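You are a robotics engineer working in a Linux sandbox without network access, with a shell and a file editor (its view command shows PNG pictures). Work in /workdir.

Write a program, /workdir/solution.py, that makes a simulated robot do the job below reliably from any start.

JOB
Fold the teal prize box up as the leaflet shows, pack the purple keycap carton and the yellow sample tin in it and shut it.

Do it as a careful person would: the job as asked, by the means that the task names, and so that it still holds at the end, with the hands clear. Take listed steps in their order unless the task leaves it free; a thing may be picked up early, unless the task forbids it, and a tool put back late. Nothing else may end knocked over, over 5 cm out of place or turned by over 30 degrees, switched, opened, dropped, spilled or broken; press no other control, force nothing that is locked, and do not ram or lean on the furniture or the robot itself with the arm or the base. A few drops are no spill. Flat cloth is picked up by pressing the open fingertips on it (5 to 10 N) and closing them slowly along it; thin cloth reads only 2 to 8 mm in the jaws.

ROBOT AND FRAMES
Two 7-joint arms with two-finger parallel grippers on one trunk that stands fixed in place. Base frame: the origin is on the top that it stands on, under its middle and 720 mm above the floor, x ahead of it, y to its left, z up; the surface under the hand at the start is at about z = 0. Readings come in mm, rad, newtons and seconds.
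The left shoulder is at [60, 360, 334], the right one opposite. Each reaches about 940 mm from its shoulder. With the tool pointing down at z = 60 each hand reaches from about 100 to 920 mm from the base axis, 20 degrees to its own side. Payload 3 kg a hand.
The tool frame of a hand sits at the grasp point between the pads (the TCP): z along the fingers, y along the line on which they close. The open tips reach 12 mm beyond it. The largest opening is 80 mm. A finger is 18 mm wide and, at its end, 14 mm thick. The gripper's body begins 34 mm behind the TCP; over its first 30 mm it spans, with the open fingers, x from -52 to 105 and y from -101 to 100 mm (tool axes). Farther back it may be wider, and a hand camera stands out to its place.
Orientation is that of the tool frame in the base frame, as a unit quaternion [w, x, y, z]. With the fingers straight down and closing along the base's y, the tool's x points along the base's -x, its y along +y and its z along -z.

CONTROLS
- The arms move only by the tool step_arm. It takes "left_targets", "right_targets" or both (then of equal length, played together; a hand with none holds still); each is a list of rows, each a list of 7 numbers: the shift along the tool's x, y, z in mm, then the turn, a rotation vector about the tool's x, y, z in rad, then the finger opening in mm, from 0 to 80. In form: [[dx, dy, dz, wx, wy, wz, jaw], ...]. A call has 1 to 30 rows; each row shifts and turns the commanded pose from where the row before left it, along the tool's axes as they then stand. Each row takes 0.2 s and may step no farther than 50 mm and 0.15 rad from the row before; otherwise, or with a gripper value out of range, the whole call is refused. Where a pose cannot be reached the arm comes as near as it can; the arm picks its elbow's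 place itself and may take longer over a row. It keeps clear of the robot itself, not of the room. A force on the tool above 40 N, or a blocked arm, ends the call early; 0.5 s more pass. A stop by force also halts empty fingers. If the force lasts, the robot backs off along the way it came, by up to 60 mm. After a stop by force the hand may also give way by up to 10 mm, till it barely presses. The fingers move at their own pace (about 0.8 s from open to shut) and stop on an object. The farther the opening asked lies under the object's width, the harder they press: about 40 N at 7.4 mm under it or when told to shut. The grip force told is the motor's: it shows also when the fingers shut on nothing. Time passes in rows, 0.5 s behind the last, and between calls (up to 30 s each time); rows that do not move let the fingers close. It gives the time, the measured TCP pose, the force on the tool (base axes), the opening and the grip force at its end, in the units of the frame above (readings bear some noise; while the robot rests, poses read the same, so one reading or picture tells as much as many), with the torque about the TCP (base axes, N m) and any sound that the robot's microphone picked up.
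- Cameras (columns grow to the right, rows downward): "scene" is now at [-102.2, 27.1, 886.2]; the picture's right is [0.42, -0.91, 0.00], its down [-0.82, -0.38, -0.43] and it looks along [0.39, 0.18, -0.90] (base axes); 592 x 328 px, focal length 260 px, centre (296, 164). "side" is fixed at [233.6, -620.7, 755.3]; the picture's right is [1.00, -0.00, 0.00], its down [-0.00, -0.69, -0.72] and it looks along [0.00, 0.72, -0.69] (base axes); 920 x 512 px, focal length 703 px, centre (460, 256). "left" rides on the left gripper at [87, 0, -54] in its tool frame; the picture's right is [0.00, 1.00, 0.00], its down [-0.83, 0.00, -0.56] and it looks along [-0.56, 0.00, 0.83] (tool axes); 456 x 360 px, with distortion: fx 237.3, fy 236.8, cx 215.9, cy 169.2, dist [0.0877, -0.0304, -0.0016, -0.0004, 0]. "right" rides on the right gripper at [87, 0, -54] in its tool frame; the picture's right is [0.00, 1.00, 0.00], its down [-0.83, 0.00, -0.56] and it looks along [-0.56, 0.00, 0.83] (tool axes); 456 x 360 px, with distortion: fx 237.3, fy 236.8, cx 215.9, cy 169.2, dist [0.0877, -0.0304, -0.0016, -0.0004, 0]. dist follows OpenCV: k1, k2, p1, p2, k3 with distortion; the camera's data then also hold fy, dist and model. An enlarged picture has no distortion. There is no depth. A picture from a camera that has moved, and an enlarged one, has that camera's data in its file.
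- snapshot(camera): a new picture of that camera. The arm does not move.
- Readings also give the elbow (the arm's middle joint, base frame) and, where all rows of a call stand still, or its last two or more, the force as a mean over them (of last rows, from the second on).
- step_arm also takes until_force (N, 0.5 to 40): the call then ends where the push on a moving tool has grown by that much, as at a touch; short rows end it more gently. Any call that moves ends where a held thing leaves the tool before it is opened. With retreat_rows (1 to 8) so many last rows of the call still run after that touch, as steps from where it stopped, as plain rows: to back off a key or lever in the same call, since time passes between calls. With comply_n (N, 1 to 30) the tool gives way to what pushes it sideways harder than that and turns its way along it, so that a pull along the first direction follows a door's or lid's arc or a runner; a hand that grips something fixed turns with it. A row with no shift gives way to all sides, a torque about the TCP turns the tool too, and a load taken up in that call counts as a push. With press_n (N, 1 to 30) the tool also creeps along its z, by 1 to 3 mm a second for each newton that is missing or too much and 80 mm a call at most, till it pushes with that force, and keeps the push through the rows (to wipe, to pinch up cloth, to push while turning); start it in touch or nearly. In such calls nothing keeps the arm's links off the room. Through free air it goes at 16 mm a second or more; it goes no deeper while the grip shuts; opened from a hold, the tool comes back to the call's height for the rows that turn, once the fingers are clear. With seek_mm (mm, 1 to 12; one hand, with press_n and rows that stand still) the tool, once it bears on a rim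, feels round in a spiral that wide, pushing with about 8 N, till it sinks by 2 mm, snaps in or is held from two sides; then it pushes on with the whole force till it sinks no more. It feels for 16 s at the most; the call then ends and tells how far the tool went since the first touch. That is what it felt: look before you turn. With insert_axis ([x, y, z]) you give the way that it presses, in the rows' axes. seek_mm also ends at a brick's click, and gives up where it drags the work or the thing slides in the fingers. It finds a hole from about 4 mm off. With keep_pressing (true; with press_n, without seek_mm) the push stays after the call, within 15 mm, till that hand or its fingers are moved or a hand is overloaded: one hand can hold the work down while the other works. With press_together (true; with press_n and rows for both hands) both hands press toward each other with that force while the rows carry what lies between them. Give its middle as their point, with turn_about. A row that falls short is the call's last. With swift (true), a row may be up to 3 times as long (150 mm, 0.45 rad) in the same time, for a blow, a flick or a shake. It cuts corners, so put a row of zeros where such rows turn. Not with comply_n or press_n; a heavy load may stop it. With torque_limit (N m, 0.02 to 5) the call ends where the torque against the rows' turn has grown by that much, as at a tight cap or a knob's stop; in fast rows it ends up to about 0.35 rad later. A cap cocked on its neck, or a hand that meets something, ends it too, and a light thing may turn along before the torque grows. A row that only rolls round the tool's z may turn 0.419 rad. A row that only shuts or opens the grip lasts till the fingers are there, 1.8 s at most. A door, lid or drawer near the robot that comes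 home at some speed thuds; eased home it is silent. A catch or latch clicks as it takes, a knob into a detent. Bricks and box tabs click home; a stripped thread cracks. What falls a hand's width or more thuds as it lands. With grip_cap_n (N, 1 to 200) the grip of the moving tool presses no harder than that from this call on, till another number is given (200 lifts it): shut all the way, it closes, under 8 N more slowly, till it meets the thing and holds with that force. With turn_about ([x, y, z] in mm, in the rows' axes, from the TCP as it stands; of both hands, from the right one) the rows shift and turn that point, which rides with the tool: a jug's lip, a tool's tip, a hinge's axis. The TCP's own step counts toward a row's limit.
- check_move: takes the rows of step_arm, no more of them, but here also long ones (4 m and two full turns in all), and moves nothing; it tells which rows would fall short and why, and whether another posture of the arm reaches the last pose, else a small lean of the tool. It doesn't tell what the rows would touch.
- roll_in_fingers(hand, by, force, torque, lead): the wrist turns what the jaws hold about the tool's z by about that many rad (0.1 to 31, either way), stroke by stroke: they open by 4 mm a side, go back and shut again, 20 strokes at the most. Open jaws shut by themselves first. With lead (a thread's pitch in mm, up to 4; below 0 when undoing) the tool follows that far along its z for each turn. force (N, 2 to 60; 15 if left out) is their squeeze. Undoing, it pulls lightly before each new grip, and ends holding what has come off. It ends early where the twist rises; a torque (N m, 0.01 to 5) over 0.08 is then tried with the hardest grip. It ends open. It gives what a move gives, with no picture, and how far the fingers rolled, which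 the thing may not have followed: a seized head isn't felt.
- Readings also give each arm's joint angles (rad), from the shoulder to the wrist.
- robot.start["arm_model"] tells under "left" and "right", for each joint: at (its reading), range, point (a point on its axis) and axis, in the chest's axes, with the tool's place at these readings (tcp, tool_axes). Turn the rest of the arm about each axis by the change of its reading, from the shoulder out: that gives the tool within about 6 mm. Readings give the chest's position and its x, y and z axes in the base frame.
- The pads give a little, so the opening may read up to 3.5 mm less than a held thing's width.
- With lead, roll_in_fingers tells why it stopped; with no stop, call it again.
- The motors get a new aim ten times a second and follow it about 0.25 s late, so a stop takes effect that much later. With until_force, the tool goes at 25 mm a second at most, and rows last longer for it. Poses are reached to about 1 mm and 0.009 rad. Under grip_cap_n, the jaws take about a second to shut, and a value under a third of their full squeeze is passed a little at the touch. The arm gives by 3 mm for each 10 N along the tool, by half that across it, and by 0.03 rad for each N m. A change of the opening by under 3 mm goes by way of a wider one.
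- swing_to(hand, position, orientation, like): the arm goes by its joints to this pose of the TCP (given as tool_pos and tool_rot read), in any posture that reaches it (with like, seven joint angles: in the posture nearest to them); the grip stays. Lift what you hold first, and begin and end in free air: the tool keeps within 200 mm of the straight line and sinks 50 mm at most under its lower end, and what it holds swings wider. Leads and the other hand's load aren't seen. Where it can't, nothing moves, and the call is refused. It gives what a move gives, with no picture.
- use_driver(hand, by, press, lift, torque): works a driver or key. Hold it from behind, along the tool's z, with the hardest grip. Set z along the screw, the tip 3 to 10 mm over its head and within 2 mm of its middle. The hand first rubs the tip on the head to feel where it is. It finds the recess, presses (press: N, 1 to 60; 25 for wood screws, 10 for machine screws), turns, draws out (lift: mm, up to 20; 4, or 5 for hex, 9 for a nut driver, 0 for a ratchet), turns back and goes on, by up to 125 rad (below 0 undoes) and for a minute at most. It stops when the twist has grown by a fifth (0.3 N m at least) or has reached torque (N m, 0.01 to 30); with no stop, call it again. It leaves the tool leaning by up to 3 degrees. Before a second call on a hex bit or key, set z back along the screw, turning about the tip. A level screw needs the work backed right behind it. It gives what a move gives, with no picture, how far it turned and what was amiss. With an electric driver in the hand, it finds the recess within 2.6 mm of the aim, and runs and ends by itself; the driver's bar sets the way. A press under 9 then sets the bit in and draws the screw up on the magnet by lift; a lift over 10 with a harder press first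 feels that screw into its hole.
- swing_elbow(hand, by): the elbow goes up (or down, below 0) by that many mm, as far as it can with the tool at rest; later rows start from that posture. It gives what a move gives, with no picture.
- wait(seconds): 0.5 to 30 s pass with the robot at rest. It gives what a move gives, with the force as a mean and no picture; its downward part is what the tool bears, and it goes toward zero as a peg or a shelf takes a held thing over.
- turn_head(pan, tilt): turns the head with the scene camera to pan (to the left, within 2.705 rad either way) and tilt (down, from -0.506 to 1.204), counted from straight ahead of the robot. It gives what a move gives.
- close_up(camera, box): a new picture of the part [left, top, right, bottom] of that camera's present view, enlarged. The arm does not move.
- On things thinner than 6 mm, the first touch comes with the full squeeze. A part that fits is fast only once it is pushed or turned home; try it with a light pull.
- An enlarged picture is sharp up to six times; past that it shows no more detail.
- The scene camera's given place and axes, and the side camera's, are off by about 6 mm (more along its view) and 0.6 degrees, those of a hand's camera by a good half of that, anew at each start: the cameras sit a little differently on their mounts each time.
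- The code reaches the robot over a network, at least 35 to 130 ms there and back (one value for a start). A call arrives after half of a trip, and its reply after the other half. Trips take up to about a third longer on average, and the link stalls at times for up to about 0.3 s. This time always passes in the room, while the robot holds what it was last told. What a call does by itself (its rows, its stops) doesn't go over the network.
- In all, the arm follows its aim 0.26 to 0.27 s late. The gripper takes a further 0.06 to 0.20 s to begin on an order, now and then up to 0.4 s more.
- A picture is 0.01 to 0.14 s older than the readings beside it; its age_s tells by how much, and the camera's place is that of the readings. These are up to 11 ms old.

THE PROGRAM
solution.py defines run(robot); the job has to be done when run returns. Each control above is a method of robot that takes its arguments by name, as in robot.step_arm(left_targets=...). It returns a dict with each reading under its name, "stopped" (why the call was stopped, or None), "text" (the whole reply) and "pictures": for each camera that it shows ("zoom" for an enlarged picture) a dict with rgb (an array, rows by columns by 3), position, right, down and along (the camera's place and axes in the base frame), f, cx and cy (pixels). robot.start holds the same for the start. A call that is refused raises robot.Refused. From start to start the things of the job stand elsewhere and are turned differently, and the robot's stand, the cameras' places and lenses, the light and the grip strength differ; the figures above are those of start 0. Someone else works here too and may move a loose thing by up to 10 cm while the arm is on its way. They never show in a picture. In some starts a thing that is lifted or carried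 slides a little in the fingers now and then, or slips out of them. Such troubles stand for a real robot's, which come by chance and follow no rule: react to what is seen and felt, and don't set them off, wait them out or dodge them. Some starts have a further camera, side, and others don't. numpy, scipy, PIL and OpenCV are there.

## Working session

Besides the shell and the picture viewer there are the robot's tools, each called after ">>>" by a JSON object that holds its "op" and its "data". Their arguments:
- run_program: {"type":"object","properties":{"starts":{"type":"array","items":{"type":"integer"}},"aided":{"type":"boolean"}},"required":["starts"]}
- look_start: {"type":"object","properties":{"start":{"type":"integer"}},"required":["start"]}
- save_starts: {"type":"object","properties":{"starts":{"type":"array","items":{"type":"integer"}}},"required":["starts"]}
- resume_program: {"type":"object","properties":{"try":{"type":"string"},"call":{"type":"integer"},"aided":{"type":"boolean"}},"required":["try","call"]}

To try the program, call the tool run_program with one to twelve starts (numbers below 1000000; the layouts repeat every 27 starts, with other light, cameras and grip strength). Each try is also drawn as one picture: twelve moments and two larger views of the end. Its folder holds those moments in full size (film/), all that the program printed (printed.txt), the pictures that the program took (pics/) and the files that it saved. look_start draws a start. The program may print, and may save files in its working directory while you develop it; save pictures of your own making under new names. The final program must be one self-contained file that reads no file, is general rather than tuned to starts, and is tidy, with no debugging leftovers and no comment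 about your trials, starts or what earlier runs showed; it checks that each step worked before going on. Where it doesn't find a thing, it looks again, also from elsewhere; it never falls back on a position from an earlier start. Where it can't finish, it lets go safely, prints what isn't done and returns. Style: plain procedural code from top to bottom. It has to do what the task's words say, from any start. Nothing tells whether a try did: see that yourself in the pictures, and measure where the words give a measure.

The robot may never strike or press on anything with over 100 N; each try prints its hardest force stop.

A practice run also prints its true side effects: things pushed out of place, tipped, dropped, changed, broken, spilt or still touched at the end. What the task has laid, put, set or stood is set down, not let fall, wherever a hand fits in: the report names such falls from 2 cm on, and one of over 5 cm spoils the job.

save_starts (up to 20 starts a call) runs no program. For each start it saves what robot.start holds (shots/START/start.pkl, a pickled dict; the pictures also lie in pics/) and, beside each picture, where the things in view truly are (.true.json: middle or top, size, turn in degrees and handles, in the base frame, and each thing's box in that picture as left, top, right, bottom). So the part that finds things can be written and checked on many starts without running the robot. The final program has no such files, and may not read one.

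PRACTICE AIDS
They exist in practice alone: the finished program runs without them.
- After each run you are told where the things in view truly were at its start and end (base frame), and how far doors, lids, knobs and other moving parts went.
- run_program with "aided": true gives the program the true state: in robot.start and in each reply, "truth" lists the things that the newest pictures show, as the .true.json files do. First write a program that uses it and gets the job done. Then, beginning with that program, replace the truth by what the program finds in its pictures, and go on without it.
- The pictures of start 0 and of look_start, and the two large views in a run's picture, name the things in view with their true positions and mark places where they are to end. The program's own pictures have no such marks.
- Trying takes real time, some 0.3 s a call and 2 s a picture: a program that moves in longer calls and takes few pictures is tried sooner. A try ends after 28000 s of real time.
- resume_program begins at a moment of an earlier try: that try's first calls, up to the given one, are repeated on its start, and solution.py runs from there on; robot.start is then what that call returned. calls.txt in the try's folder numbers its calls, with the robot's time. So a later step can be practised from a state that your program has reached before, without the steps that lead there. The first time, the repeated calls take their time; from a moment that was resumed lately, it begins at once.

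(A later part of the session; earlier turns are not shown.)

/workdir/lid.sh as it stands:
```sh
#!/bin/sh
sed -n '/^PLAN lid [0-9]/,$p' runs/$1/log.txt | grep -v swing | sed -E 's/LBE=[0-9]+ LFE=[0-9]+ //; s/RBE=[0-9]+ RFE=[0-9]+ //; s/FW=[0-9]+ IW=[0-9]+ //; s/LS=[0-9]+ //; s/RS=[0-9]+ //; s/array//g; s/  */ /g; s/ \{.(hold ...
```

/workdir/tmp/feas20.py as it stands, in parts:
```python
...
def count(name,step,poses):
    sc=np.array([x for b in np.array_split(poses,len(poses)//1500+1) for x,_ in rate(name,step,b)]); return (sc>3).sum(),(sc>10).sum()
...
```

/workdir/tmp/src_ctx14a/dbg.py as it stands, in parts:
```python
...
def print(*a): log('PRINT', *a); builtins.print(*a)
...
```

```bash
cd /workdir; cat > tmp/q4.py <<'E'
import re,glob,numpy as np
rows=[]
for f in sorted(glob.glob('runs/0[78]*/full.txt')):
    t=open(f).read()
    q=np.array([eval(m) for m in re.findall(r'_joint angles: (\[.*?\])',t)])
    if len(q)==0: continue
    n=t.count("can't take that pose")
    rows.append(q)
    print(f.split('/')[1], 'maxq4 %.3f'%q[:,3].max(), 'n>2.8',(q[:,3]>2.8).sum(), 'cant',n, 'near q6=0 & q4>2.7', ((abs(q[:,5])<0.1)&(q[:,3]>2.7)).sum())
E
python3 tmp/q4.py; grep -h "can't take that pose" runs/*/full.txt | sed -E 's/short by.*//' | sort | uniq -c; grep -l "can't take that pose" runs/*/full.txt; cat src/d_plan.py | sed -n 1,135p
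```

```text
070_start0 maxq4 2.882 n>2.8 1 cant 0 near q6=0 & q4>2.7 0
071_start0 maxq4 2.889 n>2.8 48 cant 0 near q6=0 & q4>2.7 0
072_start0 maxq4 2.890 n>2.8 35 cant 0 near q6=0 & q4>2.7 0
073_start0 maxq4 2.894 n>2.8 36 cant 0 near q6=0 & q4>2.7 0
074_start0 maxq4 3.005 n>2.8 787 cant 2 near q6=0 & q4>2.7 53
074_start23 maxq4 2.969 n>2.8 195 cant 0 near q6=0 & q4>2.7 110
074_start5 maxq4 2.951 n>2.8 270 cant 0 near q6=0 & q4>2.7 85
074_start9 maxq4 3.004 n>2.8 48 cant 0 near q6=0 & q4>2.7 7
075_start1 maxq4 2.951 n>2.8 150 cant 0 near q6=0 & q4>2.7 62
075_start19 maxq4 2.969 n>2.8 111 cant 0 near q6=0 & q4>2.7 16
075_start20 maxq4 2.960 n>2.8 135 cant 0 near q6=0 & q4>2.7 25
075_start7 maxq4 2.986 n>2.8 198 cant 0 near q6=0 & q4>2.7 56
076_start28 maxq4 2.986 n>2.8 208 cant 0 near q6=0 & q4>2.7 88
076_start34 maxq4 2.967 n>2.8 263 cant 0 near q6=0 & q4>2.7 89
076_start46 maxq4 2.971 n>2.8 109 cant 0 near q6=0 & q4>2.7 28
076_start47 maxq4 2.951 n>2.8 178 cant 0 near q6=0 & q4>2.7 28
077_start57 maxq4 2.944 n>2.8 126 cant 0 near q6=0 & q4>2.7 80
077_start58 maxq4 2.955 n>2.8 248 cant 0 near q6=0 & q4>2.7 82
077_start60 maxq4 2.988 n>2.8 159 cant 0 near q6=0 & q4>2.7 71
077_start62 maxq4 2.628 n>2.8 0 cant 0 near q6=0 & q4>2.7 0
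077_start64 maxq4 2.883 n>2.8 47 cant 1 near q6=0 & q4>2.7 23
077_start65 maxq4 2.967 n>2.8 182 cant 0 near q6=0 & q4>2.7 76
077_start66 maxq4 2.918 n>2.8 32 cant 0 near q6=0 & q4>2.7 14
077_start67 maxq4 2.913 n>2.8 103 cant 0 near q6=0 & q4>2.7 45
078_start31 maxq4 2.981 n>2.8 274 cant 0 near q6=0 & q4>2.7 102
078_start49 maxq4 2.967 n>2.8 248 cant 0 near q6=0 & q4>2.7 107
078_start62 maxq4 2.934 n>2.8 46 cant 0 near q6=0 & q4>2.7 8
078_start64 maxq4 2.957 n>2.8 275 cant 0 near q6=0 & q4>2.7 189
078_start66 maxq4 2.939 n>2.8 102 cant 0 near q6=0 & q4>2.7 97
078_start67 maxq4 2.971 n>2.8 188 cant 0 near q6=0 & q4>2.7 53
079_start64 maxq4 3.035 n>2.8 17 cant 0 near q6=0 & q4>2.7 0
080_start28 maxq4 2.957 n>2.8 102 cant 0 near q6=0 & q4>2.7 57
080_start46 maxq4 2.969 n>2.8 74 cant 0 near q6=0 & q4>2.7 9
080_start64 maxq4 2.936 n>2.8 108 cant 0 near q6=0 & q4>2.7 9
081_start27 maxq4 2.981 n>2.8 136 cant 0 near q6=0 & q4>2.7 52
081_start28 maxq4 2.974 n>2.8 209 cant 0 near q6=0 & q4>2.7 44
081_start33 maxq4 3.033 n>2.8 145 cant 0 near q6=0 & q4>2.7 38
081_start39 maxq4 2.937 n>2.8 78 cant 0 near q6=0 & q4>2.7 58
081_start62 maxq4 2.971 n>2.8 277 cant 0 near q6=0 & q4>2.7 89
081_start64 maxq4 2.946 n>2.8 164 cant 0 near q6=0 & q4>2.7 92
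082_start29 maxq4 2.953 n>2.8 110 cant 0 near q6=0 & q4>2.7 23
082_start32 maxq4 2.983 n>2.8 218 cant 0 near q6=0 & q4>2.7 108
082_start39 maxq4 2.957 n>2.8 117 cant 0 near q6=0 & q4>2.7 61
082_start43 maxq4 2.993 n>2.8 311 cant 0 near q6=0 & q4>2.7 69
082_start50 maxq4 2.976 n>2.8 172 cant 0 near q6=0 & q4>2.7 89
082_start52 maxq4 2.974 n>2.8 182 cant 0 near q6=0 & q4>2.7 108
083_start41 maxq4 2.976 n>2.8 272 cant 0 near q6=0 & q4>2.7 123
083_start43 maxq4 2.976 n>2.8 319 cant 0 near q6=0 & q4>2.7 51
084_start30 maxq4 2.965 n>2.8 83 cant 0 near q6=0 & q4>2.7 81
084_start36 maxq4 2.957 n>2.8 152 cant 0 near q6=0 & q4>2.7 75
084_start41 maxq4 2.986 n>2.8 136 cant 0 near q6=0 & q4>2.7 98
084_start42 maxq4 2.988 n>2.8 179 cant 0 near q6=0 & q4>2.7 65
084_start43 maxq4 2.993 n>2.8 143 cant 0 near q6=0 & q4>2.7 47
084_start44 maxq4 2.967 n>2.8 70 cant 0 near q6=0 & q4>2.7 20
084_start45 maxq4 2.941 n>2.8 169 cant 0 near q6=0 & q4>2.7 28
084_start48 maxq4 2.993 n>2.8 217 cant 0 near q6=0 & q4>2.7 37
084_start51 maxq4 2.995 n>2.8 151 cant 0 near q6=0 & q4>2.7 58
084_start53 maxq4 2.985 n>2.8 358 cant 5 near q6=0 & q4>2.7 292
      7 left hand out of reach, approached as far as the arm can: row 1 (row 1: the arm can't take that pose from this posture; 
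      1 right hand out of reach, approached as far as the arm can: row 1 (row 1: the arm can't take that pose from this posture; 
runs/074_start0/full.txt
runs/077_start64/full.txt
runs/084_start53/full.txt


# ---------------------------------------------------------------- planning

CELL = 10.
CORNER = np.array([-400., -900., 0.])
SHAPE = (135, 181, 75)
CELLS = CORNER + CELL * np.stack(np.meshgrid(*map(np.arange, SHAPE[:2]), 0, indexing='ij'), -1)[:, :, 0]
GRID = [np.arange(40., 561, 20), np.arange(-440., 501, 20), np.radians(np.arange(-180., 180, 10))]
POSES = np.stack(np.meshgrid(*GRID, indexing='ij'), -1)
HOVER = 105.
TWISTS = np.array([0., 0.35, -0.35, 0.7, -0.7, 0.87, -0.87, 1.05, -1.05])
ROOMY = 22.
HALF_WAY = -50.
THIN = np.array([8.])
HOME = np.array([-1.15, -0.3, 0., 2.2, 0., 1.25, -0.5])


def lookup(field, points):
    index = (points - CORNER)[..., :field.ndim] / CELL
    return ndimage.map_coordinates(field, np.moveaxis(index, -1, 0), order=1, mode='nearest')


def least_over_grid(field, points):
    """For each pose of the grid, the least value of a map under these points of the box."""
    fine = ndimage.zoom(field, [(2 * n - 1) / n for n in field.shape], order=1)
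    rows, columns = (np.round((GRID[i] - CORNER[i]) * 2 / CELL).astype(int) for i in (0, 1))
    least = np.empty(POSES.shape[:3])
    for i, yaw in enumerate(GRID[2]):
        shift = np.round(placed([0, 0, yaw], points) * 2 / CELL).astype(int)
        least[..., i] = fine[np.clip(rows[:, None, None] + shift[:, 0], 0, fine.shape[0] - 1),
                             np.clip(columns[:, None] + shift[:, 1], 0, fine.shape[1] - 1)].min(-1)
    return least


def map_room(heights, table):
    """Turn a map of the things' heights and of the table top into distances, with the robot's stand added."""
    z = CELL * np.arange(SHAPE[2])
    x, y = CELLS[..., 0, None], CELLS[..., 1, None]
    pole = np.hypot(x + 0.2 * np.maximum(z - 130, 0), y) < np.where(z <= 130, 44, 28)
    feet = np.hypot(x - np.clip(x, -20, 60), np.abs(y) - 360)
    shoulders = np.sqrt((x - SHOULDER[0]) ** 2 + (np.abs(y) + SHOULDER[1]) ** 2 + (z - SHOULDER[2]) ** 2) < 100
    solid = ((z < heights[..., None]) & (heights[..., None] > 0)) | pole | shoulders | (feet < np.where(z < 180, 105, 78)) & (z < 280)
    state['space'] = (CELL * ndimage.distance_transform_edt(~solid) - CELL / 2).astype('f4')
    state['stand'] = signed_distance(((np.hypot(x, y) < 50) | (feet < 103))[..., 0])
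    state['ground'] = signed_distance(heights > 0)
    state['table'] = -signed_distance(table)


def signed_distance(inside):
    return CELL * np.where(inside, 0.5 - ndimage.distance_transform_edt(inside), ndimage.distance_transform_edt(~inside) - 0.5)


def ball_gap(a, b, ra=WIDE, rb=WIDE):
    """Smallest gap between two sets of balls."""
    square = (a * a).sum(-1)[..., :, None] + (b * b).sum(-1)[..., None, :] - 2 * a @ b.swapaxes(-1, -2)
    return (np.sqrt(np.maximum(square, 0)) - ra[:, None] - rb).min((-1, -2))


def freedom(hand, q, by_joints=False):
    """The room that an arm has toward its joints' ends, singular postures, the things around and itself, and its balls."""
    balls, jacobian = chain(hand, q)[2:]
    room = slack(q)
    if not by_joints:
        strain = np.trace(np.linalg.inv(jacobian @ jacobian.swapaxes(-1, -2) + 1e-6 * np.eye(6)), axis1=-1, axis2=-2)
        room = np.minimum(room, 350 * (strain ** -0.5 - 0.025))
    around = (lookup(state['space'], balls[..., FIRST_FREE:, :]) - RADII[FIRST_FREE:]).min(-1)
    above = (balls[..., FIRST_FREE:FIRST_WRIST + 6, 2] - RADII[FIRST_FREE:FIRST_WRIST + 6]).min(-1) - 55
    own = ball_gap(balls[..., :FIRST_FREE, :], balls[..., FIRST_WRIST:, :], RADII[:FIRST_FREE], RADII[FIRST_WRIST:]) - 28
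    return np.min([room, around, above, own], 0), balls


def body_gap(p, R, points, jaw=None):
    """Gap between the gripper's body and points or the table, in the same axes. With jaw, the fingers count for points that stand up."""
    local = (points - p) @ R
    outside = np.maximum(BODY[:, 0] - local[:, None], local[:, None] - BODY[:, 1]).max(-1).min()
    if jaw is not None:
        beside = np.abs(local[points[:, 2] > 12] - [0, 0, -11]) - [PAD[0] + 3, jaw / 2 + PAD[1] + 3, 23]
        outside = min(outside, beside.max(-1).min(initial=99))
    return min(outside, p[2] + np.minimum(BODY[:, 0] * R[2], BODY[:, 1] * R[2]).sum(-1).min())


def ways(hand, options, poses, keep):
    """For each box pose, the best few postures in which an arm can go through the key poses of one of the options."""
    if not options:
        return {}
    p = placed(poses, np.array([[key[0] for key in option['keys']] for option in options]))
    R = pose_axes(poses)[:, None, None] @ np.array([[key[1] for key in option['keys']] for option in options])
    hand_balls = p[..., None, :] + (BALLS[6][:, :3] - LINKS[6]) @ R.swapaxes(-1, -2)
    near = (lookup(state['space'], hand_balls) - BALLS[6][:, 3]).min((-1, -2))
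    on_table = lookup(state['table'], placed(poses, np.array([option['spot'] for option in options])))
    which, choice = np.nonzero((near > 0) & (on_table > 25))
    q = posture(hand, p[which, choice][:, None], R[which, choice][:, None], TWISTS[:, None])
    fair = (slack(q).min(-1) > 8) & (np.abs(np.diff(q[..., [4, 5, 6]], axis=-2)).max((-1, -2), initial=0) < 1.2)
    pair, twist = np.nonzero(fair & (np.cumsum(fair, 1) <= (9 if len(poses) == 1 else 3)))
    q, which, choice = q[pair, twist], which[pair], choice[pair]
    p, R, room = p[which, choice], R[which, choice], np.full(len(q), 99.)
    for k in range(1, q.shape[1] if len(poses) == 1 and len(q) else 0):
        q[:, k], turn = q[:, k - 1], Rotation.from_matrix(R[:, k] @ R[:, k - 1].swapaxes(1, 2)).as_rotvec()
        for part in (0.25, 0.5, 0.75, 1):
            goal = p[:, k - 1] + part * (p[:, k] - p[:, k - 1])
            q[:, k] = follow(hand, q[:, k], goal, Rotation.from_rotvec(part * turn).as_matrix() @ R[:, k - 1])
            room = np.minimum(room, freedom(hand, q[:, k])[0])
    at_keys, balls = freedom(hand, q)
    room = np.minimum(room, at_keys.min(-1))
    for refused in state['refused'][hand]:
        room[np.abs(q[:, 0] - refused).max(-1) < 0.15] = 0
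    liking = np.array([option.get('cost', 0.) for option in options])[choice] + 3 * np.abs(TWISTS[twist])
    liking += 25 * (np.clip(q[:, 0, 0] - 1.55, 0, None) + np.clip(-0.6 - q[:, 0, 1], 0, None))
    order = np.lexsort((liking - np.minimum(room, ROOMY), which))
    best = {}
    for i in order[room[order] > 0]:
        if len(best.setdefault(which[i], [])) < keep:
            best[which[i]].append(i)
    return {n: {'room': room[i], 'cost': liking[i], 'q': q[i], 'balls': balls[i], 'choice': choice[i]} for n, i in best.items()}


def assignments(step, poses):
    """For each box pose, the best way to share a step between the arms: a score and each role's hand, option and posture.

    A single pose is searched more thoroughly. Where only the working hand has a way, the score is HALF_WAY.
    """
    results = [(-99., None)] * len(poses)
    holders = step.get('holder', []) + step.get('spare holder', []) * (len(poses) == 1)
    for worker in step.get('hands', HANDS):
        working = ways(worker, step['worker'], poses, 40 if len(poses) == 1 else 8)
        open_poses = sorted(working)
        if not open_poses:
            continue
        if 'holder' not in step:
            for n, work in working.items():
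                room = np.minimum(work['room'], ball_gap(work['balls'], chain(OTHER[worker], HOME)[2]).min(-1))
                score = np.where(room > 7, np.minimum(room, ROOMY) - 0.5 * work['cost'], -99)
                w = score.argmax()
                if score[w] > results[n][0]:
```

```bash
cd /workdir; ./lid.sh 084_start45 190 | head -120
```

```text
PLAN lid 20 t 1313.4 [ 382.6 260.9 -180. ]
 t1326 l [ -0.3 -80.1 114.8] e [-0.3 0. -0.1] F [-0.1 -0.4 -0.5] j 54.9 
 t1327 r [ 0.1 298.5 150.4] e [0.1 0.5 0.2] F [ 0.3 1.6 -0.9] j 0.0 
LOOK 53 hover pic 109 share 0.95 len 1806 moved [-1.6 -1.2 0.2] err [-2.2 -1.1 0.2] 
 t1328 l [ 0.1 -80.4 93.1] e [ 0.1 -0.3 -0.8] F [-0.1 0.7 0.4] j 54.9 
 t1329 l [ -0.2 -80.3 72.1] e [-0.2 -0.2 -1.8] F [-0.6 -0.2 0.2] j 54.9 
 t1332 l [ 0.7 -81.4 67.1] e [0. 0. 0.] F [-0.1 0.2 0.3] j 54.9 STOP row 11 the force on the tool changed by as muc 
 t1334 l [ 0.2 -82.4 66.2] e [ 0.2 -2.3 0. ] F [ 1.3 0.8 13.7] j 55.1 
 t1336 r [ 0.4 279.4 64.5] e [0.4 0.4 0.3] F [-0.2 0.9 0. ] j 0.0 
 t1341 r [ -0.2 41.2 154.3] e [-0.2 0.1 -0.3] F [0.1 1.7 0.1] j 0.0 
 > 120 BW=90 LLW=98 L=29 LF=58 RLW=96 WT=88 @[[382, 261, 2], -180, 0] 
 t1343 r [ 0. 66.3 112.7] e [ 0. -0.2 -0.3] F [-0.7 0.8 1.5] j 56.4 
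 t1345 r [-0.8 67.2 91.4] e [-0.8 0.7 0.1] F [ 0.1 -0.4 3.3] j 56.7 
 > lid 46 BW=90 LLW=98 L=45 LF=57 RLW=96 WT=88 @[[382, 261, 2], -180, 0] 
 t1347 l [ 1.2 -136.4 128.3] e [ 1.2 -1.3 -6.6] F [-0.3 0.2 -0.2] j 55.3 
 > off BW=90 LLW=98 L=45 LF=57 RLW=96 WT=88 @[[382, 262, 2], -180, 0] 
 t1349 r [-0.5 66.8 71.2] e [-0.5 0.3 1.2] F [-0.5 -0.1 4.3] j 56.9 
 > lid 63 BW=90 LLW=98 L=60 LF=57 RLW=96 WT=88 @[[382, 262, 2], -180, 0] 
 t1350 r [-0.5 66.8 71.2] e [-0.5 0.3 1.2] F [-0.2 -0.8 3. ] j 56.9 
 > lid 63 BW=90 LLW=98 L=60 LF=57 RLW=96 WT=88 @[[382, 262, 2], -180, 0] 
 t1351 l [ 0.6 -84.4 114.1] e [0.6 0.2 1. ] F [-0.4 -1.5 0. ] j 55.3 
 t1355 l [ -0.2 -70.1 102.2] e [-0.2 -1.7 2.8] F [-0.9 -4. 0.7] j 55.3 
 > bent BW=88 LLW=98 L=65 LF=102 RLW=96 WT=88 @[[382, 261, 2], 180, 0] 
 t1356 l [ -0.2 -79. 98. ] e [-0.2 -1.5 1.2] F [-1.8 -1.7 1.6] j 55.3 
 t1357 r [-0.5 66.8 68.6] e [-0.5 0.3 2.1] F [0.1 0.7 3.6] j 56.9 
 > lid 67 BW=86 LLW=98 L=71 LF=76 RLW=96 WT=88 @[[382, 260, 2], -180, 0] 
 t1358 l [ -0.7 -77.5 91.4] e [-0.7 -0.7 1.7] F [ 0.9 -2.4 1.2] j 55.4 
 t1360 r [-0.6 67.3 64.6] e [-0.6 0.8 1.3] F [0.2 2.1 4.8] j 56.7 
 > lid 71 BW=86 LLW=97 L=75 LF=79 RLW=96 WT=88 @[[383, 259, 2], 180, 0] 
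 t1361 l [ -0.4 -78.7 82.8] e [-0.4 -1.2 4. ] F [-0.2 -3.7 8.8] j 55.0 
 t1362 r [-0.9 68. 61.6] e [-0.9 1.5 5. ] F [ 1.5 6.8 11. ] j 57.3 
 > lid 80 BW=86 LLW=97 L=78 LF=77 RLW=96 WT=88 @[[383, 258, 1], 180, 0] 
 t1363 l [ -0.4 -78.5 82.6] e [-0.4 -3.3 5.4] F [ 3.9 -9.9 12.4] j 55.0 
 t1364 r [-1. 68.1 61.4] e [-1. 1.6 7. ] F [ 1.7 6.8 14.8] j 57.2 
 > lid 83 BW=86 LLW=97 L=78 LF=77 RLW=96 WT=88 @[[383, 258, 1], -180, 0] 
 t1365 r [-1.2 68.4 62.8] e [-1.2 1.9 -0.5] F [0.7 4.8 0.1] j 56.9 
 > lid 71 BW=86 LLW=97 L=78 LF=77 RLW=96 WT=88 @[[383, 258, 2], -180, 0] 
 t1366 l [ -1.8 -72.3 82.9] e [-1.8 -7. 4.9] F [ 0.5 -19.4 9.5] j 55.1 
 t1367 r [-2.1 72.4 62.7] e [-2.1 5.9 6.1] F [ 2.5 18.1 14.3] j 57.9 
 > lid 80 BW=86 LLW=97 L=77 LF=79 RLW=96 WT=88 @[[384, 253, 1], -180, 0] 
 t1369 l [ -1.4 -76.9 80.5] e [-1.4 -1.7 3.3] F [-0.5 -5.4 10.1] j 55.1 
 t1370 r [-2.9 69.8 62.3] e [-2.9 3.3 7.9] F [ 1.6 10.2 17. ] j 58.1 
 > lid 83 BW=90 LLW=97 L=73 LF=82 RLW=96 WT=88 @[[384, 253, 1], -180, 0] 
 t1371 r [-1.6 70.3 62.8] e [-1.6 3.8 -0.5] F [-2.1 7.4 -1. ] j 57.9 
 > lid 71 BW=89 LLW=97 L=74 LF=80 RLW=96 WT=88 @[[384, 253, 2], 180, 0] 
 t1372 l [ -1.3 -69.4 81.7] e [-1.3 -7.2 3. ] F [ -0. -23.4 1.9] j 55.1 
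 t1374 r [-2.7 75.2 63.2] e [-2.7 8.7 6.6] F [ 3. 25.3 19.5] j 58.1 
 > lid 80 BW=90 LLW=97 L=72 LF=85 RLW=96 WT=88 @[[384, 247, 2], -180, 0] 
 t1375 l [ -1.2 -75.6 80.6] e [-1.2 -0.4 3.4] F [-1.5 -3.2 4.6] j 55.2 
 t1376 r [-3. 70.1 62.6] e [-3. 3.6 8.2] F [-0.1 11.7 17.4] j 58.2 
 > lid 83 BW=90 LLW=97 L=73 LF=83 RLW=96 WT=87 @[[384, 252, 1], -180, 0] 
 t1377 r [-2. 69.4 63. ] e [-2. 2.9 -0.3] F [-0.7 7.9 -1.1] j 58.1 
 > lid 71 BW=90 LLW=97 L=73 LF=83 RLW=96 WT=87 @[[384, 253, 2], -180, 0] 
PRINT lid: the flap does not go in
 t1379 r [ -1.2 65.8 239.4] e [ 0.8 -3.6 -1. ] F [ 0.1 -0.4 0.4] j 56.6 
 t1381 l [ -0.9 -73. 241.2] e [0. 4. 0.8] F [-0.8 0.1 0.8] j 55.1 
LOOK 54 park pic 112 share 0.34 len 3136 moved [ -1.8 -10.7 -0.1] err [ -2.2 -59.2 0. ] {'BW': (26, 27, 50.2), 'L': (50, 49, 45.3), 'LF': (56, 55, 58.5)}
LOOK 55 park pic 112 share 0.97 len 2646 moved [-2.4 48.2 0.5] err [-2.9 -0.3 0.7] {'BW': (50, 50, 50.2), 'L': (50, 50, 45.3), 'LF': (56, 57, 58.5)}
LOOK 56 park pic 113 share 0.31 len 4984 moved [-1.5 -8.4 0.5] err [ -1.9 -56.9 0.6] {'BW': (26, 27, 50.2), 'L': (40, 40, 45.3), 'LF': (56, 55, 58.5)}
LOOK 57 park pic 113 share 0.94 len 4214 moved [-2.5 47.9 0.5] err [-3. -0.6 0.6] {'BW': (50, 50, 50.2), 'L': (50, 50, 45.3), 'LF': (56, 58, 58.5)}
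LOOK 58 park pic 120 share 0.40 len 14616 moved [-1.3 12.8 0.5] err [ -1.7 -35.7 0.6] {'BW': (26, 28, 50.2), 'L': (60, 58, 45.3), 'LF': (56, 53, 58.5)}
LOOK 59 park pic 120 share 0.90 len 14224 moved [-1.6 47.5 0.5] err [-2.1 -1. 0.6] {'BW': (50, 50, 50.2), 'L': (50, 46, 45.3), 'LF': (56, 58, 58.5)}
PLAN lid 23 t 1426.2 [ 385.1 214. -179.4]
 t1447 l [-21.8 -80.7 114.9] e [ 0.2 -0.6 -0. ] F [ 0.5 -0.4 0. ] j 55.1 
 t1448 r [ 0.2 252.1 235.6] e [ 0.2 0.9 -0.1] F [ 1.4 -0.4 -0.1] j 80.2 
LOOK 60 hover pic 122 share 0.99 len 1022 moved [-1.3 -0.7 -0. ] err [-3.4 -1.7 0.6] 
 t1450 l [-23.4 -81.6 92.6] e [-1.4 -1.5 -1.3] F [-0.5 -0.1 -0.4] j 55.1 
 t1451 l [-20.4 -78.1 74.9] e [1.6 2. 1. ] F [-0.4 0.7 -0.9] j 55.1 
 t1454 l [-19.9 -79.4 68.4] e [0. 0. 0.] F [-0.3 -0.3 1.2] j 55.1 STOP row 11 the force on the tool changed by as muc 
 t1455 l [-20.1 -79.4 67.6] e [1.9 0.7 0. ] F [ 1.2 -0.2 14.1] j 55.2 
 t1458 r [ 1.8 250.5 88.7] e [ 1.8 -0.7 0.7] F [-0.5 0.5 0. ] j 80.2 
 t1463 r [-0.3 75.7 88.4] e [-0.3 -0.5 0.4] F [ 1.2 -0.6 0.5] j 80.1 
 > 120 BW=82 LLW=97 L=56 LF=58 RLW=96 WT=87 @[[383, 213, 2], -180, 0] 
 t1464 r [-0.5 76.1 86.3] e [-0.5 -0.1 2. ] F [ 0.7 -0.5 3. ] j 80.2 
 > lid 46 BW=81 LLW=97 L=58 LF=58 RLW=96 WT=87 @[[383, 213, 2], -180, 0] 
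 t1466 l [ -21.3 -134.6 130.5] e [ 0.7 0.6 -4.4] F [ 0.1 0.5 -0.2] j 55.1 
 > off BW=81 LLW=97 L=58 LF=58 RLW=96 WT=87 @[[383, 213, 2], -180, 0] 
 t1468 r [-0.8 76.9 63.2] e [-0.8 0.7 0.3] F [0. 0.6 1.1] j 80.2 
 > lid 63 BW=85 LLW=96 L=70 LF=58 RLW=95 WT=87 @[[384, 213, 2], -180, 0] 
 t1470 r [-0.6 66.2 70.9] e [-0.6 -0.3 0.9] F [0. 0. 0.3] j 56.0 
 > lid 63 BW=87 LLW=96 L=65 LF=58 RLW=95 WT=87 @[[384, 216, 2], -180, 0] 
 t1471 l [-21.5 -85. 116.5] e [0.5 0.4 1.7] F [ 0.8 -0.2 0.8] j 55.1 
 t1474 l [-21.6 -68.6 100.8] e [ 0.4 -0.1 1.4] F [ 0.6 -4.4 0.3] j 55.2 
 > bent BW=85 LLW=96 L=69 LF=100 RLW=95 WT=87 @[[384, 214, 2], -180, 0] 
 t1476 l [-21.1 -67.4 94. ] e [ 0.9 -0.3 1.1] F [ 0.4 -4.2 1.4] j 55.1 
 t1477 r [-0.5 67.4 69.2] e [-0.5 0.9 2.7] F [0.7 4.9 3.4] j 56.2 
 > lid 67 BW=85 LLW=96 L=71 LF=106 RLW=95 WT=87 @[[384, 213, 2], -179, 0] 
 t1478 l [-21. -67.9 88.9] e [ 1. -0.5 1.5] F [-0.1 -3.5 1.1] j 55.2 
 t1479 r [-0.5 67.2 67. ] e [-0.5 0.7 3.7] F [1.2 2.1 7.1] j 56.5 
 > lid 71 BW=85 LLW=96 L=73 LF=108 RLW=95 WT=87 @[[384, 213, 2], -179, 0] 
 t1480 l [-21.6 -68.9 78.7] e [ 0.4 -0.4 1.1] F [-0.2 -2.6 1.2] j 55.1 
 t1481 r [-0.4 67.6 62.2] e [-0.4 1.1 5.6] F [-0.1 3.4 11.9] j 57.3 
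 > lid 80 BW=86 LLW=96 L=77 LF=109 RLW=95 WT=87 @[[384, 212, 1], -180, 0] 
 t1482 l [-21.9 -75.1 77.4] e [0.1 0.1 0.2] F [-0.1 -2.9 -1.8] j 55.1 
 t1483 r [-0.6 67.3 56.7] e [-0.6 0.8 2.3] F [-0.1 1. 4.4] j 56.3 
 > lid 83 BW=87 LLW=96 L=83 LF=93 RLW=95 WT=87 @[[384, 211, 2], -179, 0] 
 t1485 l [-20.8 -98.3 123.2] e [1.2 1.9 1. ] F [-0.5 0. -0.2] j 55.1 
 > let go BW=87 LLW=96 L=85 LF=92 RLW=95 WT=87 @[[384, 211, 2], -179, 0] 
 t1486 r [-0.7 66.8 52.6] e [-0.7 0.3 1. ] F [ 0.5 -0.2 3.2] j 56.6 
 > lid 87 BW=87 LLW=96 L=88 LF=91 RLW=95 WT=87 @[[384, 211, 2], -179, 0] 
 t1487 r [-0.5 66.9 51.7] e [-0.5 0.4 3.6] F [-0.5 2.7 8.5] j 56.5 
 > lid 92 BW=87 LLW=96 L=88 LF=90 RLW=95 WT=87 @[[384, 211, 2], -179, 0] 
 t1489 l [-20.2 -49.6 104.7] e [ 1.8 -0.4 0.8] F [-0.2 -0.5 0.1] j 55.1 
 t1491 l [-21. -49. 85.6] e [1. 0.2 1.7] F [ 0. 0. -0.4] j 55.1 
 > half BW=87 LLW=96 L=88 LF=90 RLW=95 WT=87 @[[384, 211, 2], -179, 0] 
 t1493 l [-21.5 -49.8 80.6] e [0. 0. 0.] F [-0.4 -0.1 2.1] j 55.1 STOP row 6 the force on the tool changed by as much 
 > pressed 8.7 BW=87 LLW=96 L=88 LF=90 RLW=95 WT=87 @[[384, 212, 2], -179, 0] 
 t1500 l [-21. -49.9 130.4] e [ 1. -0.7 -0.2] F [-0.5 -0.7 -0.5] j 55.1 
 t1502 r [-0.7 66.1 56.4] e [-0.7 -0.4 3.3] F [-0.5 1.2 0.9] j 56.0 
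 t1503 r [-0.2 91.7 79.7] e [-0.2 0.2 1.6] F [ 0.7 -1.1 0.7] j 55.9 
 > clear BW=87 LLW=96 L=88 LF=90 RLW=95 WT=87 @[[384, 212, 2], -179, 0] 
 t1504 r [ 0.5 93.3 239.5] e [0.5 1.8 3.8] F [ 0.3 -0.1 0.6] j 55.9 
 t1506 r [ -1.8 253.1 231.6] e [-1.8 1.9 -4.1] F [-0.5 -0.9 0.1] j 55.9 
 t1507 l [-21.4 -49.8 161.6] e [ 0.6 -0.6 1. ] F [ 0.3 -0. -1.3] j 55.1 
 t1508 l [-20.6 -81. 116.5] e [ 1.4 -0.9 1.6] F [ 0.3 -0.6 -0.2] j 55.1 
LOOK 61 park pic 125 share 0.94 len 3024 moved [-0.8 1.4 -0.4] err [-2.6 -0.9 -0.8] {'BW': (89, 89, 87.3), 'L': (93, 93, 88.5), 'LF': (85, 85, 90.4)}
 proof 54688
PRINT The box is folded, packed and shut.
```

View /workdir/runs/084_start45/film.png

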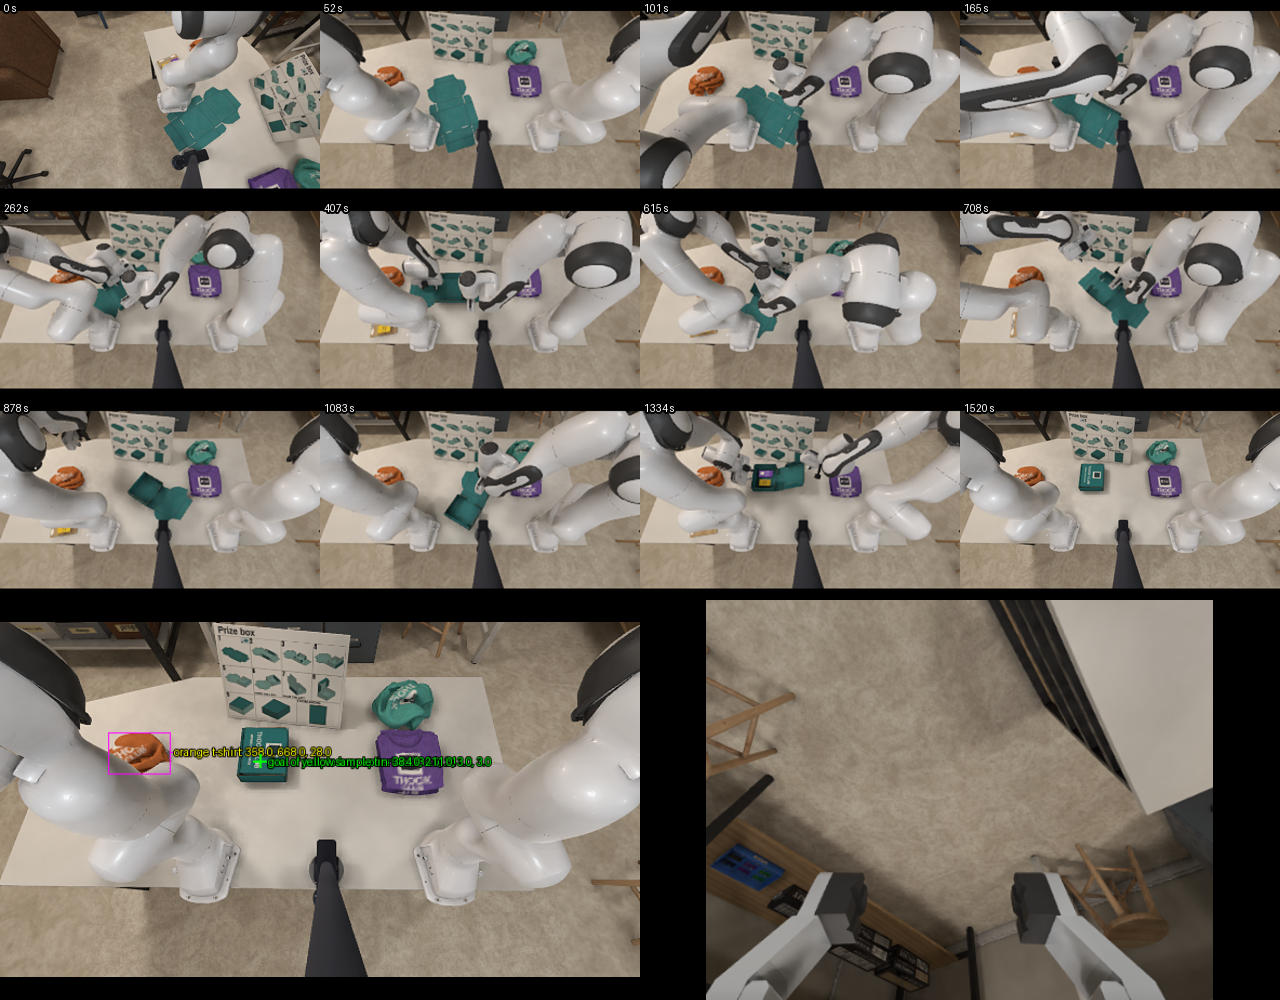

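```bash
cd /workdir; grep -n "PRIZES = " -A4 src/*.py; for r in runs/08[1-4]_*; do echo "$r: $(grep -B1 -E '> lid (80|83)' $r/log.txt | grep -oE 'F \[[^]]*\]' | tr -s ' ' | tr '\n' ' ') $(grep -oE '> pressed -?[0-9.]+' $r/log.txt | tr '\n' ' ')"; done; ./lid.sh 084_start30 150 | grep -E "^ >|PRINT|LOOK" | head -60
```

```text
src/d3_room.py:5:PRIZES = {'purple keycap carton': {'colour': 'purple', 'size': np.array([50., 95.]), 'across': -32.},
src/d3_room.py-6-          'yellow sample tin': {'colour': 'yellow', 'size': np.array([48., 78.]), 'across': 34.5}}
src/d3_room.py-7-DRAWINGS = [(u, w) for w in (236, 151) for u in (-150, -50, 50, 150)] + [(-155, 62), (-27, 60), (127, 56)]
src/d3_room.py-8-MARGINS = [(u, w) for w in (236, 151) for u in (-205, -100, 0, 100, 205)] + [
src/d3_room.py-9-    (u, w) for w in (275, 195, 107) for u in (-150, -50, 50, 150)] + [(-95, 60), (45, 60), (80, 60), (185, 56)]
runs/081_start27:  > pressed -6.8 
runs/081_start28:  > pressed -6.7 
runs/081_start33:  > pressed -7.0 
runs/081_start39:  
runs/081_start62:  > pressed -6.9 
runs/081_start64:  > pressed -6.7 
runs/082_start29:  > pressed -14.0 
runs/082_start32:  > pressed -6.9 
runs/082_start39:  > pressed -6.8 
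runs/082_start43:  
runs/082_start50:  > pressed -6.7 
runs/082_start52:  > pressed -6.7 
runs/083_start41: F [-2. 4.1 14.8] F [-3.8 6.4 22.7] F [-0.7 4.9 10.5] F [0.4 1.4 6.7]  > pressed -6.7 
runs/083_start43: F [-2.2 4.7 11.3] F [-2. 2.7 13.8] F [0.6 5.9 1.6] F [0.1 4. 3.9] F [0.8 1. 4.7] F [0.6 2.3 5.6] F [-1.6 3.8 13.4] F [-2.1 4.5 18.5] F [-0.5 3.7 12.9] F [-1.6 3. 17.1]  > pressed -0.8 > pressed -1.3 > pressed -14.0 
runs/084_start30: F [-1.2 3.7 7.1] F [0.6 0.5 2.7]  > pressed -6.9 
runs/084_start36: F [-0.6 2.8 8.6] F [1.3 1.1 5.6]  > pressed -6.9 
runs/084_start41: F [-1.2 2.1 9.4] F [-0.7 4.1 9.2]  > pressed -6.5 
runs/084_start42: F [1.8 2.1 7.3] F [1.2 0.4 2.6]  > pressed -6.8 
runs/084_start43: F [-1.1 2.5 10.6] F [-0.3 1. 5.6]  > pressed -6.8 
runs/084_start44: F [-3.2 2.7 10.3] F [0.8 3.2 5.7]  > pressed -6.8 
runs/084_start45: F [ 1.5 6.8 11. ] F [ 1.7 6.8 14.8] F [ 2.5 18.1 14.3] F [ 1.6 10.2 17. ] F [ 3. 25.3 19.5] F [-0.1 11.7 17.4] F [-0.1 3.4 11.9] F [-0.1 1. 4.4]  > pressed 8.7 
runs/084_start48: F [-0.3 2.8 10.2] F [-1.1 1. 5.1]  > pressed -14.0 
runs/084_start51: F [3.4 4.2 8.3] F [0.3 3.7 5.6]  > pressed -6.1 
runs/084_start53:  
LOOK 51 hover pic 100 share 0.95 len 2674 moved [-0.1 -3.4 0. ] err [ 0.1 -1.1 0.1] 
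 > 120 BW=90 LLW=95 L=28 LF=62 RLW=95 WT=90 @[[361, 198, 2], -10, 0] 
 > lid 46 BW=90 LLW=95 L=45 LF=62 RLW=95 WT=90 @[[361, 198, 2], -10, 0] 
 > off BW=90 LLW=95 L=45 LF=62 RLW=95 WT=90 @[[361, 198, 2], -10, 0] 
 > lid 63 BW=90 LLW=95 L=60 LF=62 RLW=95 WT=90 @[[361, 198, 2], -10, 0] 
 > lid 63 BW=90 LLW=95 L=60 LF=62 RLW=95 WT=90 @[[361, 198, 2], -10, 0] 
 > lid 75 BW=90 LLW=95 L=74 LF=62 RLW=95 WT=90 @[[361, 198, 2], -10, 0] 
 > lid 88 BW=89 LLW=95 L=85 LF=47 RLW=95 WT=90 @[[361, 198, 2], -10, 0] 
 > lid 60 BW=86 LLW=95 L=63 LF=50 RLW=95 WT=90 @[[360, 194, 2], -10, 0] 
PRINT lid: sabotage
LOOK 52 park pic 103 share 0.98 len 4564 moved [ 0.4 -5.3 0. ] err [0.5 1.4 0.1] {'BW': (50, 52, 49.7), 'L': (40, 41, 43.2), 'LF': (56, 58, 50.4)}
LOOK 53 park pic 104 share 0.91 len 6692 moved [ 0.9 -6.1 0.4] err [1. 0.6 0.4] {'BW': (42, 49, 49.7), 'L': (50, 44, 43.2), 'LF': (56, 56, 50.4)}
LOOK 54 park pic 111 share 0.86 len 18172 moved [-0.2 -5.1 -0.2] err [-0.1 1.6 -0.1] {'BW': (50, 52, 49.7), 'L': (40, 40, 43.2), 'LF': (56, 58, 50.4)}
LOOK 55 hover pic 113 share 0.98 len 1736 moved [-0.8 -4.6 0. ] err [-0.8 -1.2 -0. ] 
 > 120 BW=81 LLW=95 L=56 LF=50 RLW=95 WT=90 @[[360, 191, 2], -10, 0] 
 > lid 46 BW=81 LLW=95 L=58 LF=50 RLW=95 WT=90 @[[360, 191, 2], -10, 0] 
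 > off BW=81 LLW=95 L=58 LF=50 RLW=94 WT=90 @[[360, 191, 2], -10, 0] 
 > lid 63 BW=85 LLW=94 L=70 LF=50 RLW=94 WT=90 @[[360, 191, 2], -10, 0] 
 > lid 63 BW=86 LLW=94 L=65 LF=51 RLW=94 WT=90 @[[359, 187, 2], -10, 0] 
 > bent BW=85 LLW=94 L=69 LF=99 RLW=94 WT=90 @[[361, 190, 2], -10, 0] 
 > lid 67 BW=85 LLW=94 L=72 LF=102 RLW=94 WT=90 @[[361, 193, 2], -10, 0] 
 > lid 71 BW=86 LLW=94 L=74 LF=100 RLW=94 WT=90 @[[362, 194, 2], -10, 0] 
 > lid 80 BW=87 LLW=94 L=82 LF=101 RLW=93 WT=90 @[[362, 196, 2], -10, 0] 
 > lid 83 BW=87 LLW=94 L=85 LF=92 RLW=93 WT=90 @[[362, 194, 2], -10, 0] 
 > let go BW=87 LLW=94 L=85 LF=92 RLW=93 WT=90 @[[362, 194, 2], -10, 0] 
 > lid 87 BW=87 LLW=94 L=88 LF=90 RLW=93 WT=90 @[[362, 195, 2], -10, 0] 
 > lid 92 BW=88 LLW=94 L=92 LF=88 RLW=93 WT=90 @[[362, 195, 2], -10, 0] 
 > half BW=88 LLW=94 L=92 LF=87 RLW=93 WT=90 @[[362, 195, 2], -10, 0] 
 > pressed -6.9 BW=88 LLW=94 L=95 LF=84 RLW=93 WT=91 @[[362, 195, 2], -10, 0] 
 > clear BW=88 LLW=94 L=95 LF=84 RLW=93 WT=91 @[[362, 195, 2], -10, 0] 
LOOK 56 park pic 116 share 0.99 len 4690 moved [3.6 2.1 0.3] err [ 0.9 -1.3 0.3] {'BW': (89, 86, 87.8), 'L': (93, 96, 94.9), 'LF': (85, 85, 83.9)}
PRINT The box is folded, packed and shut.
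```

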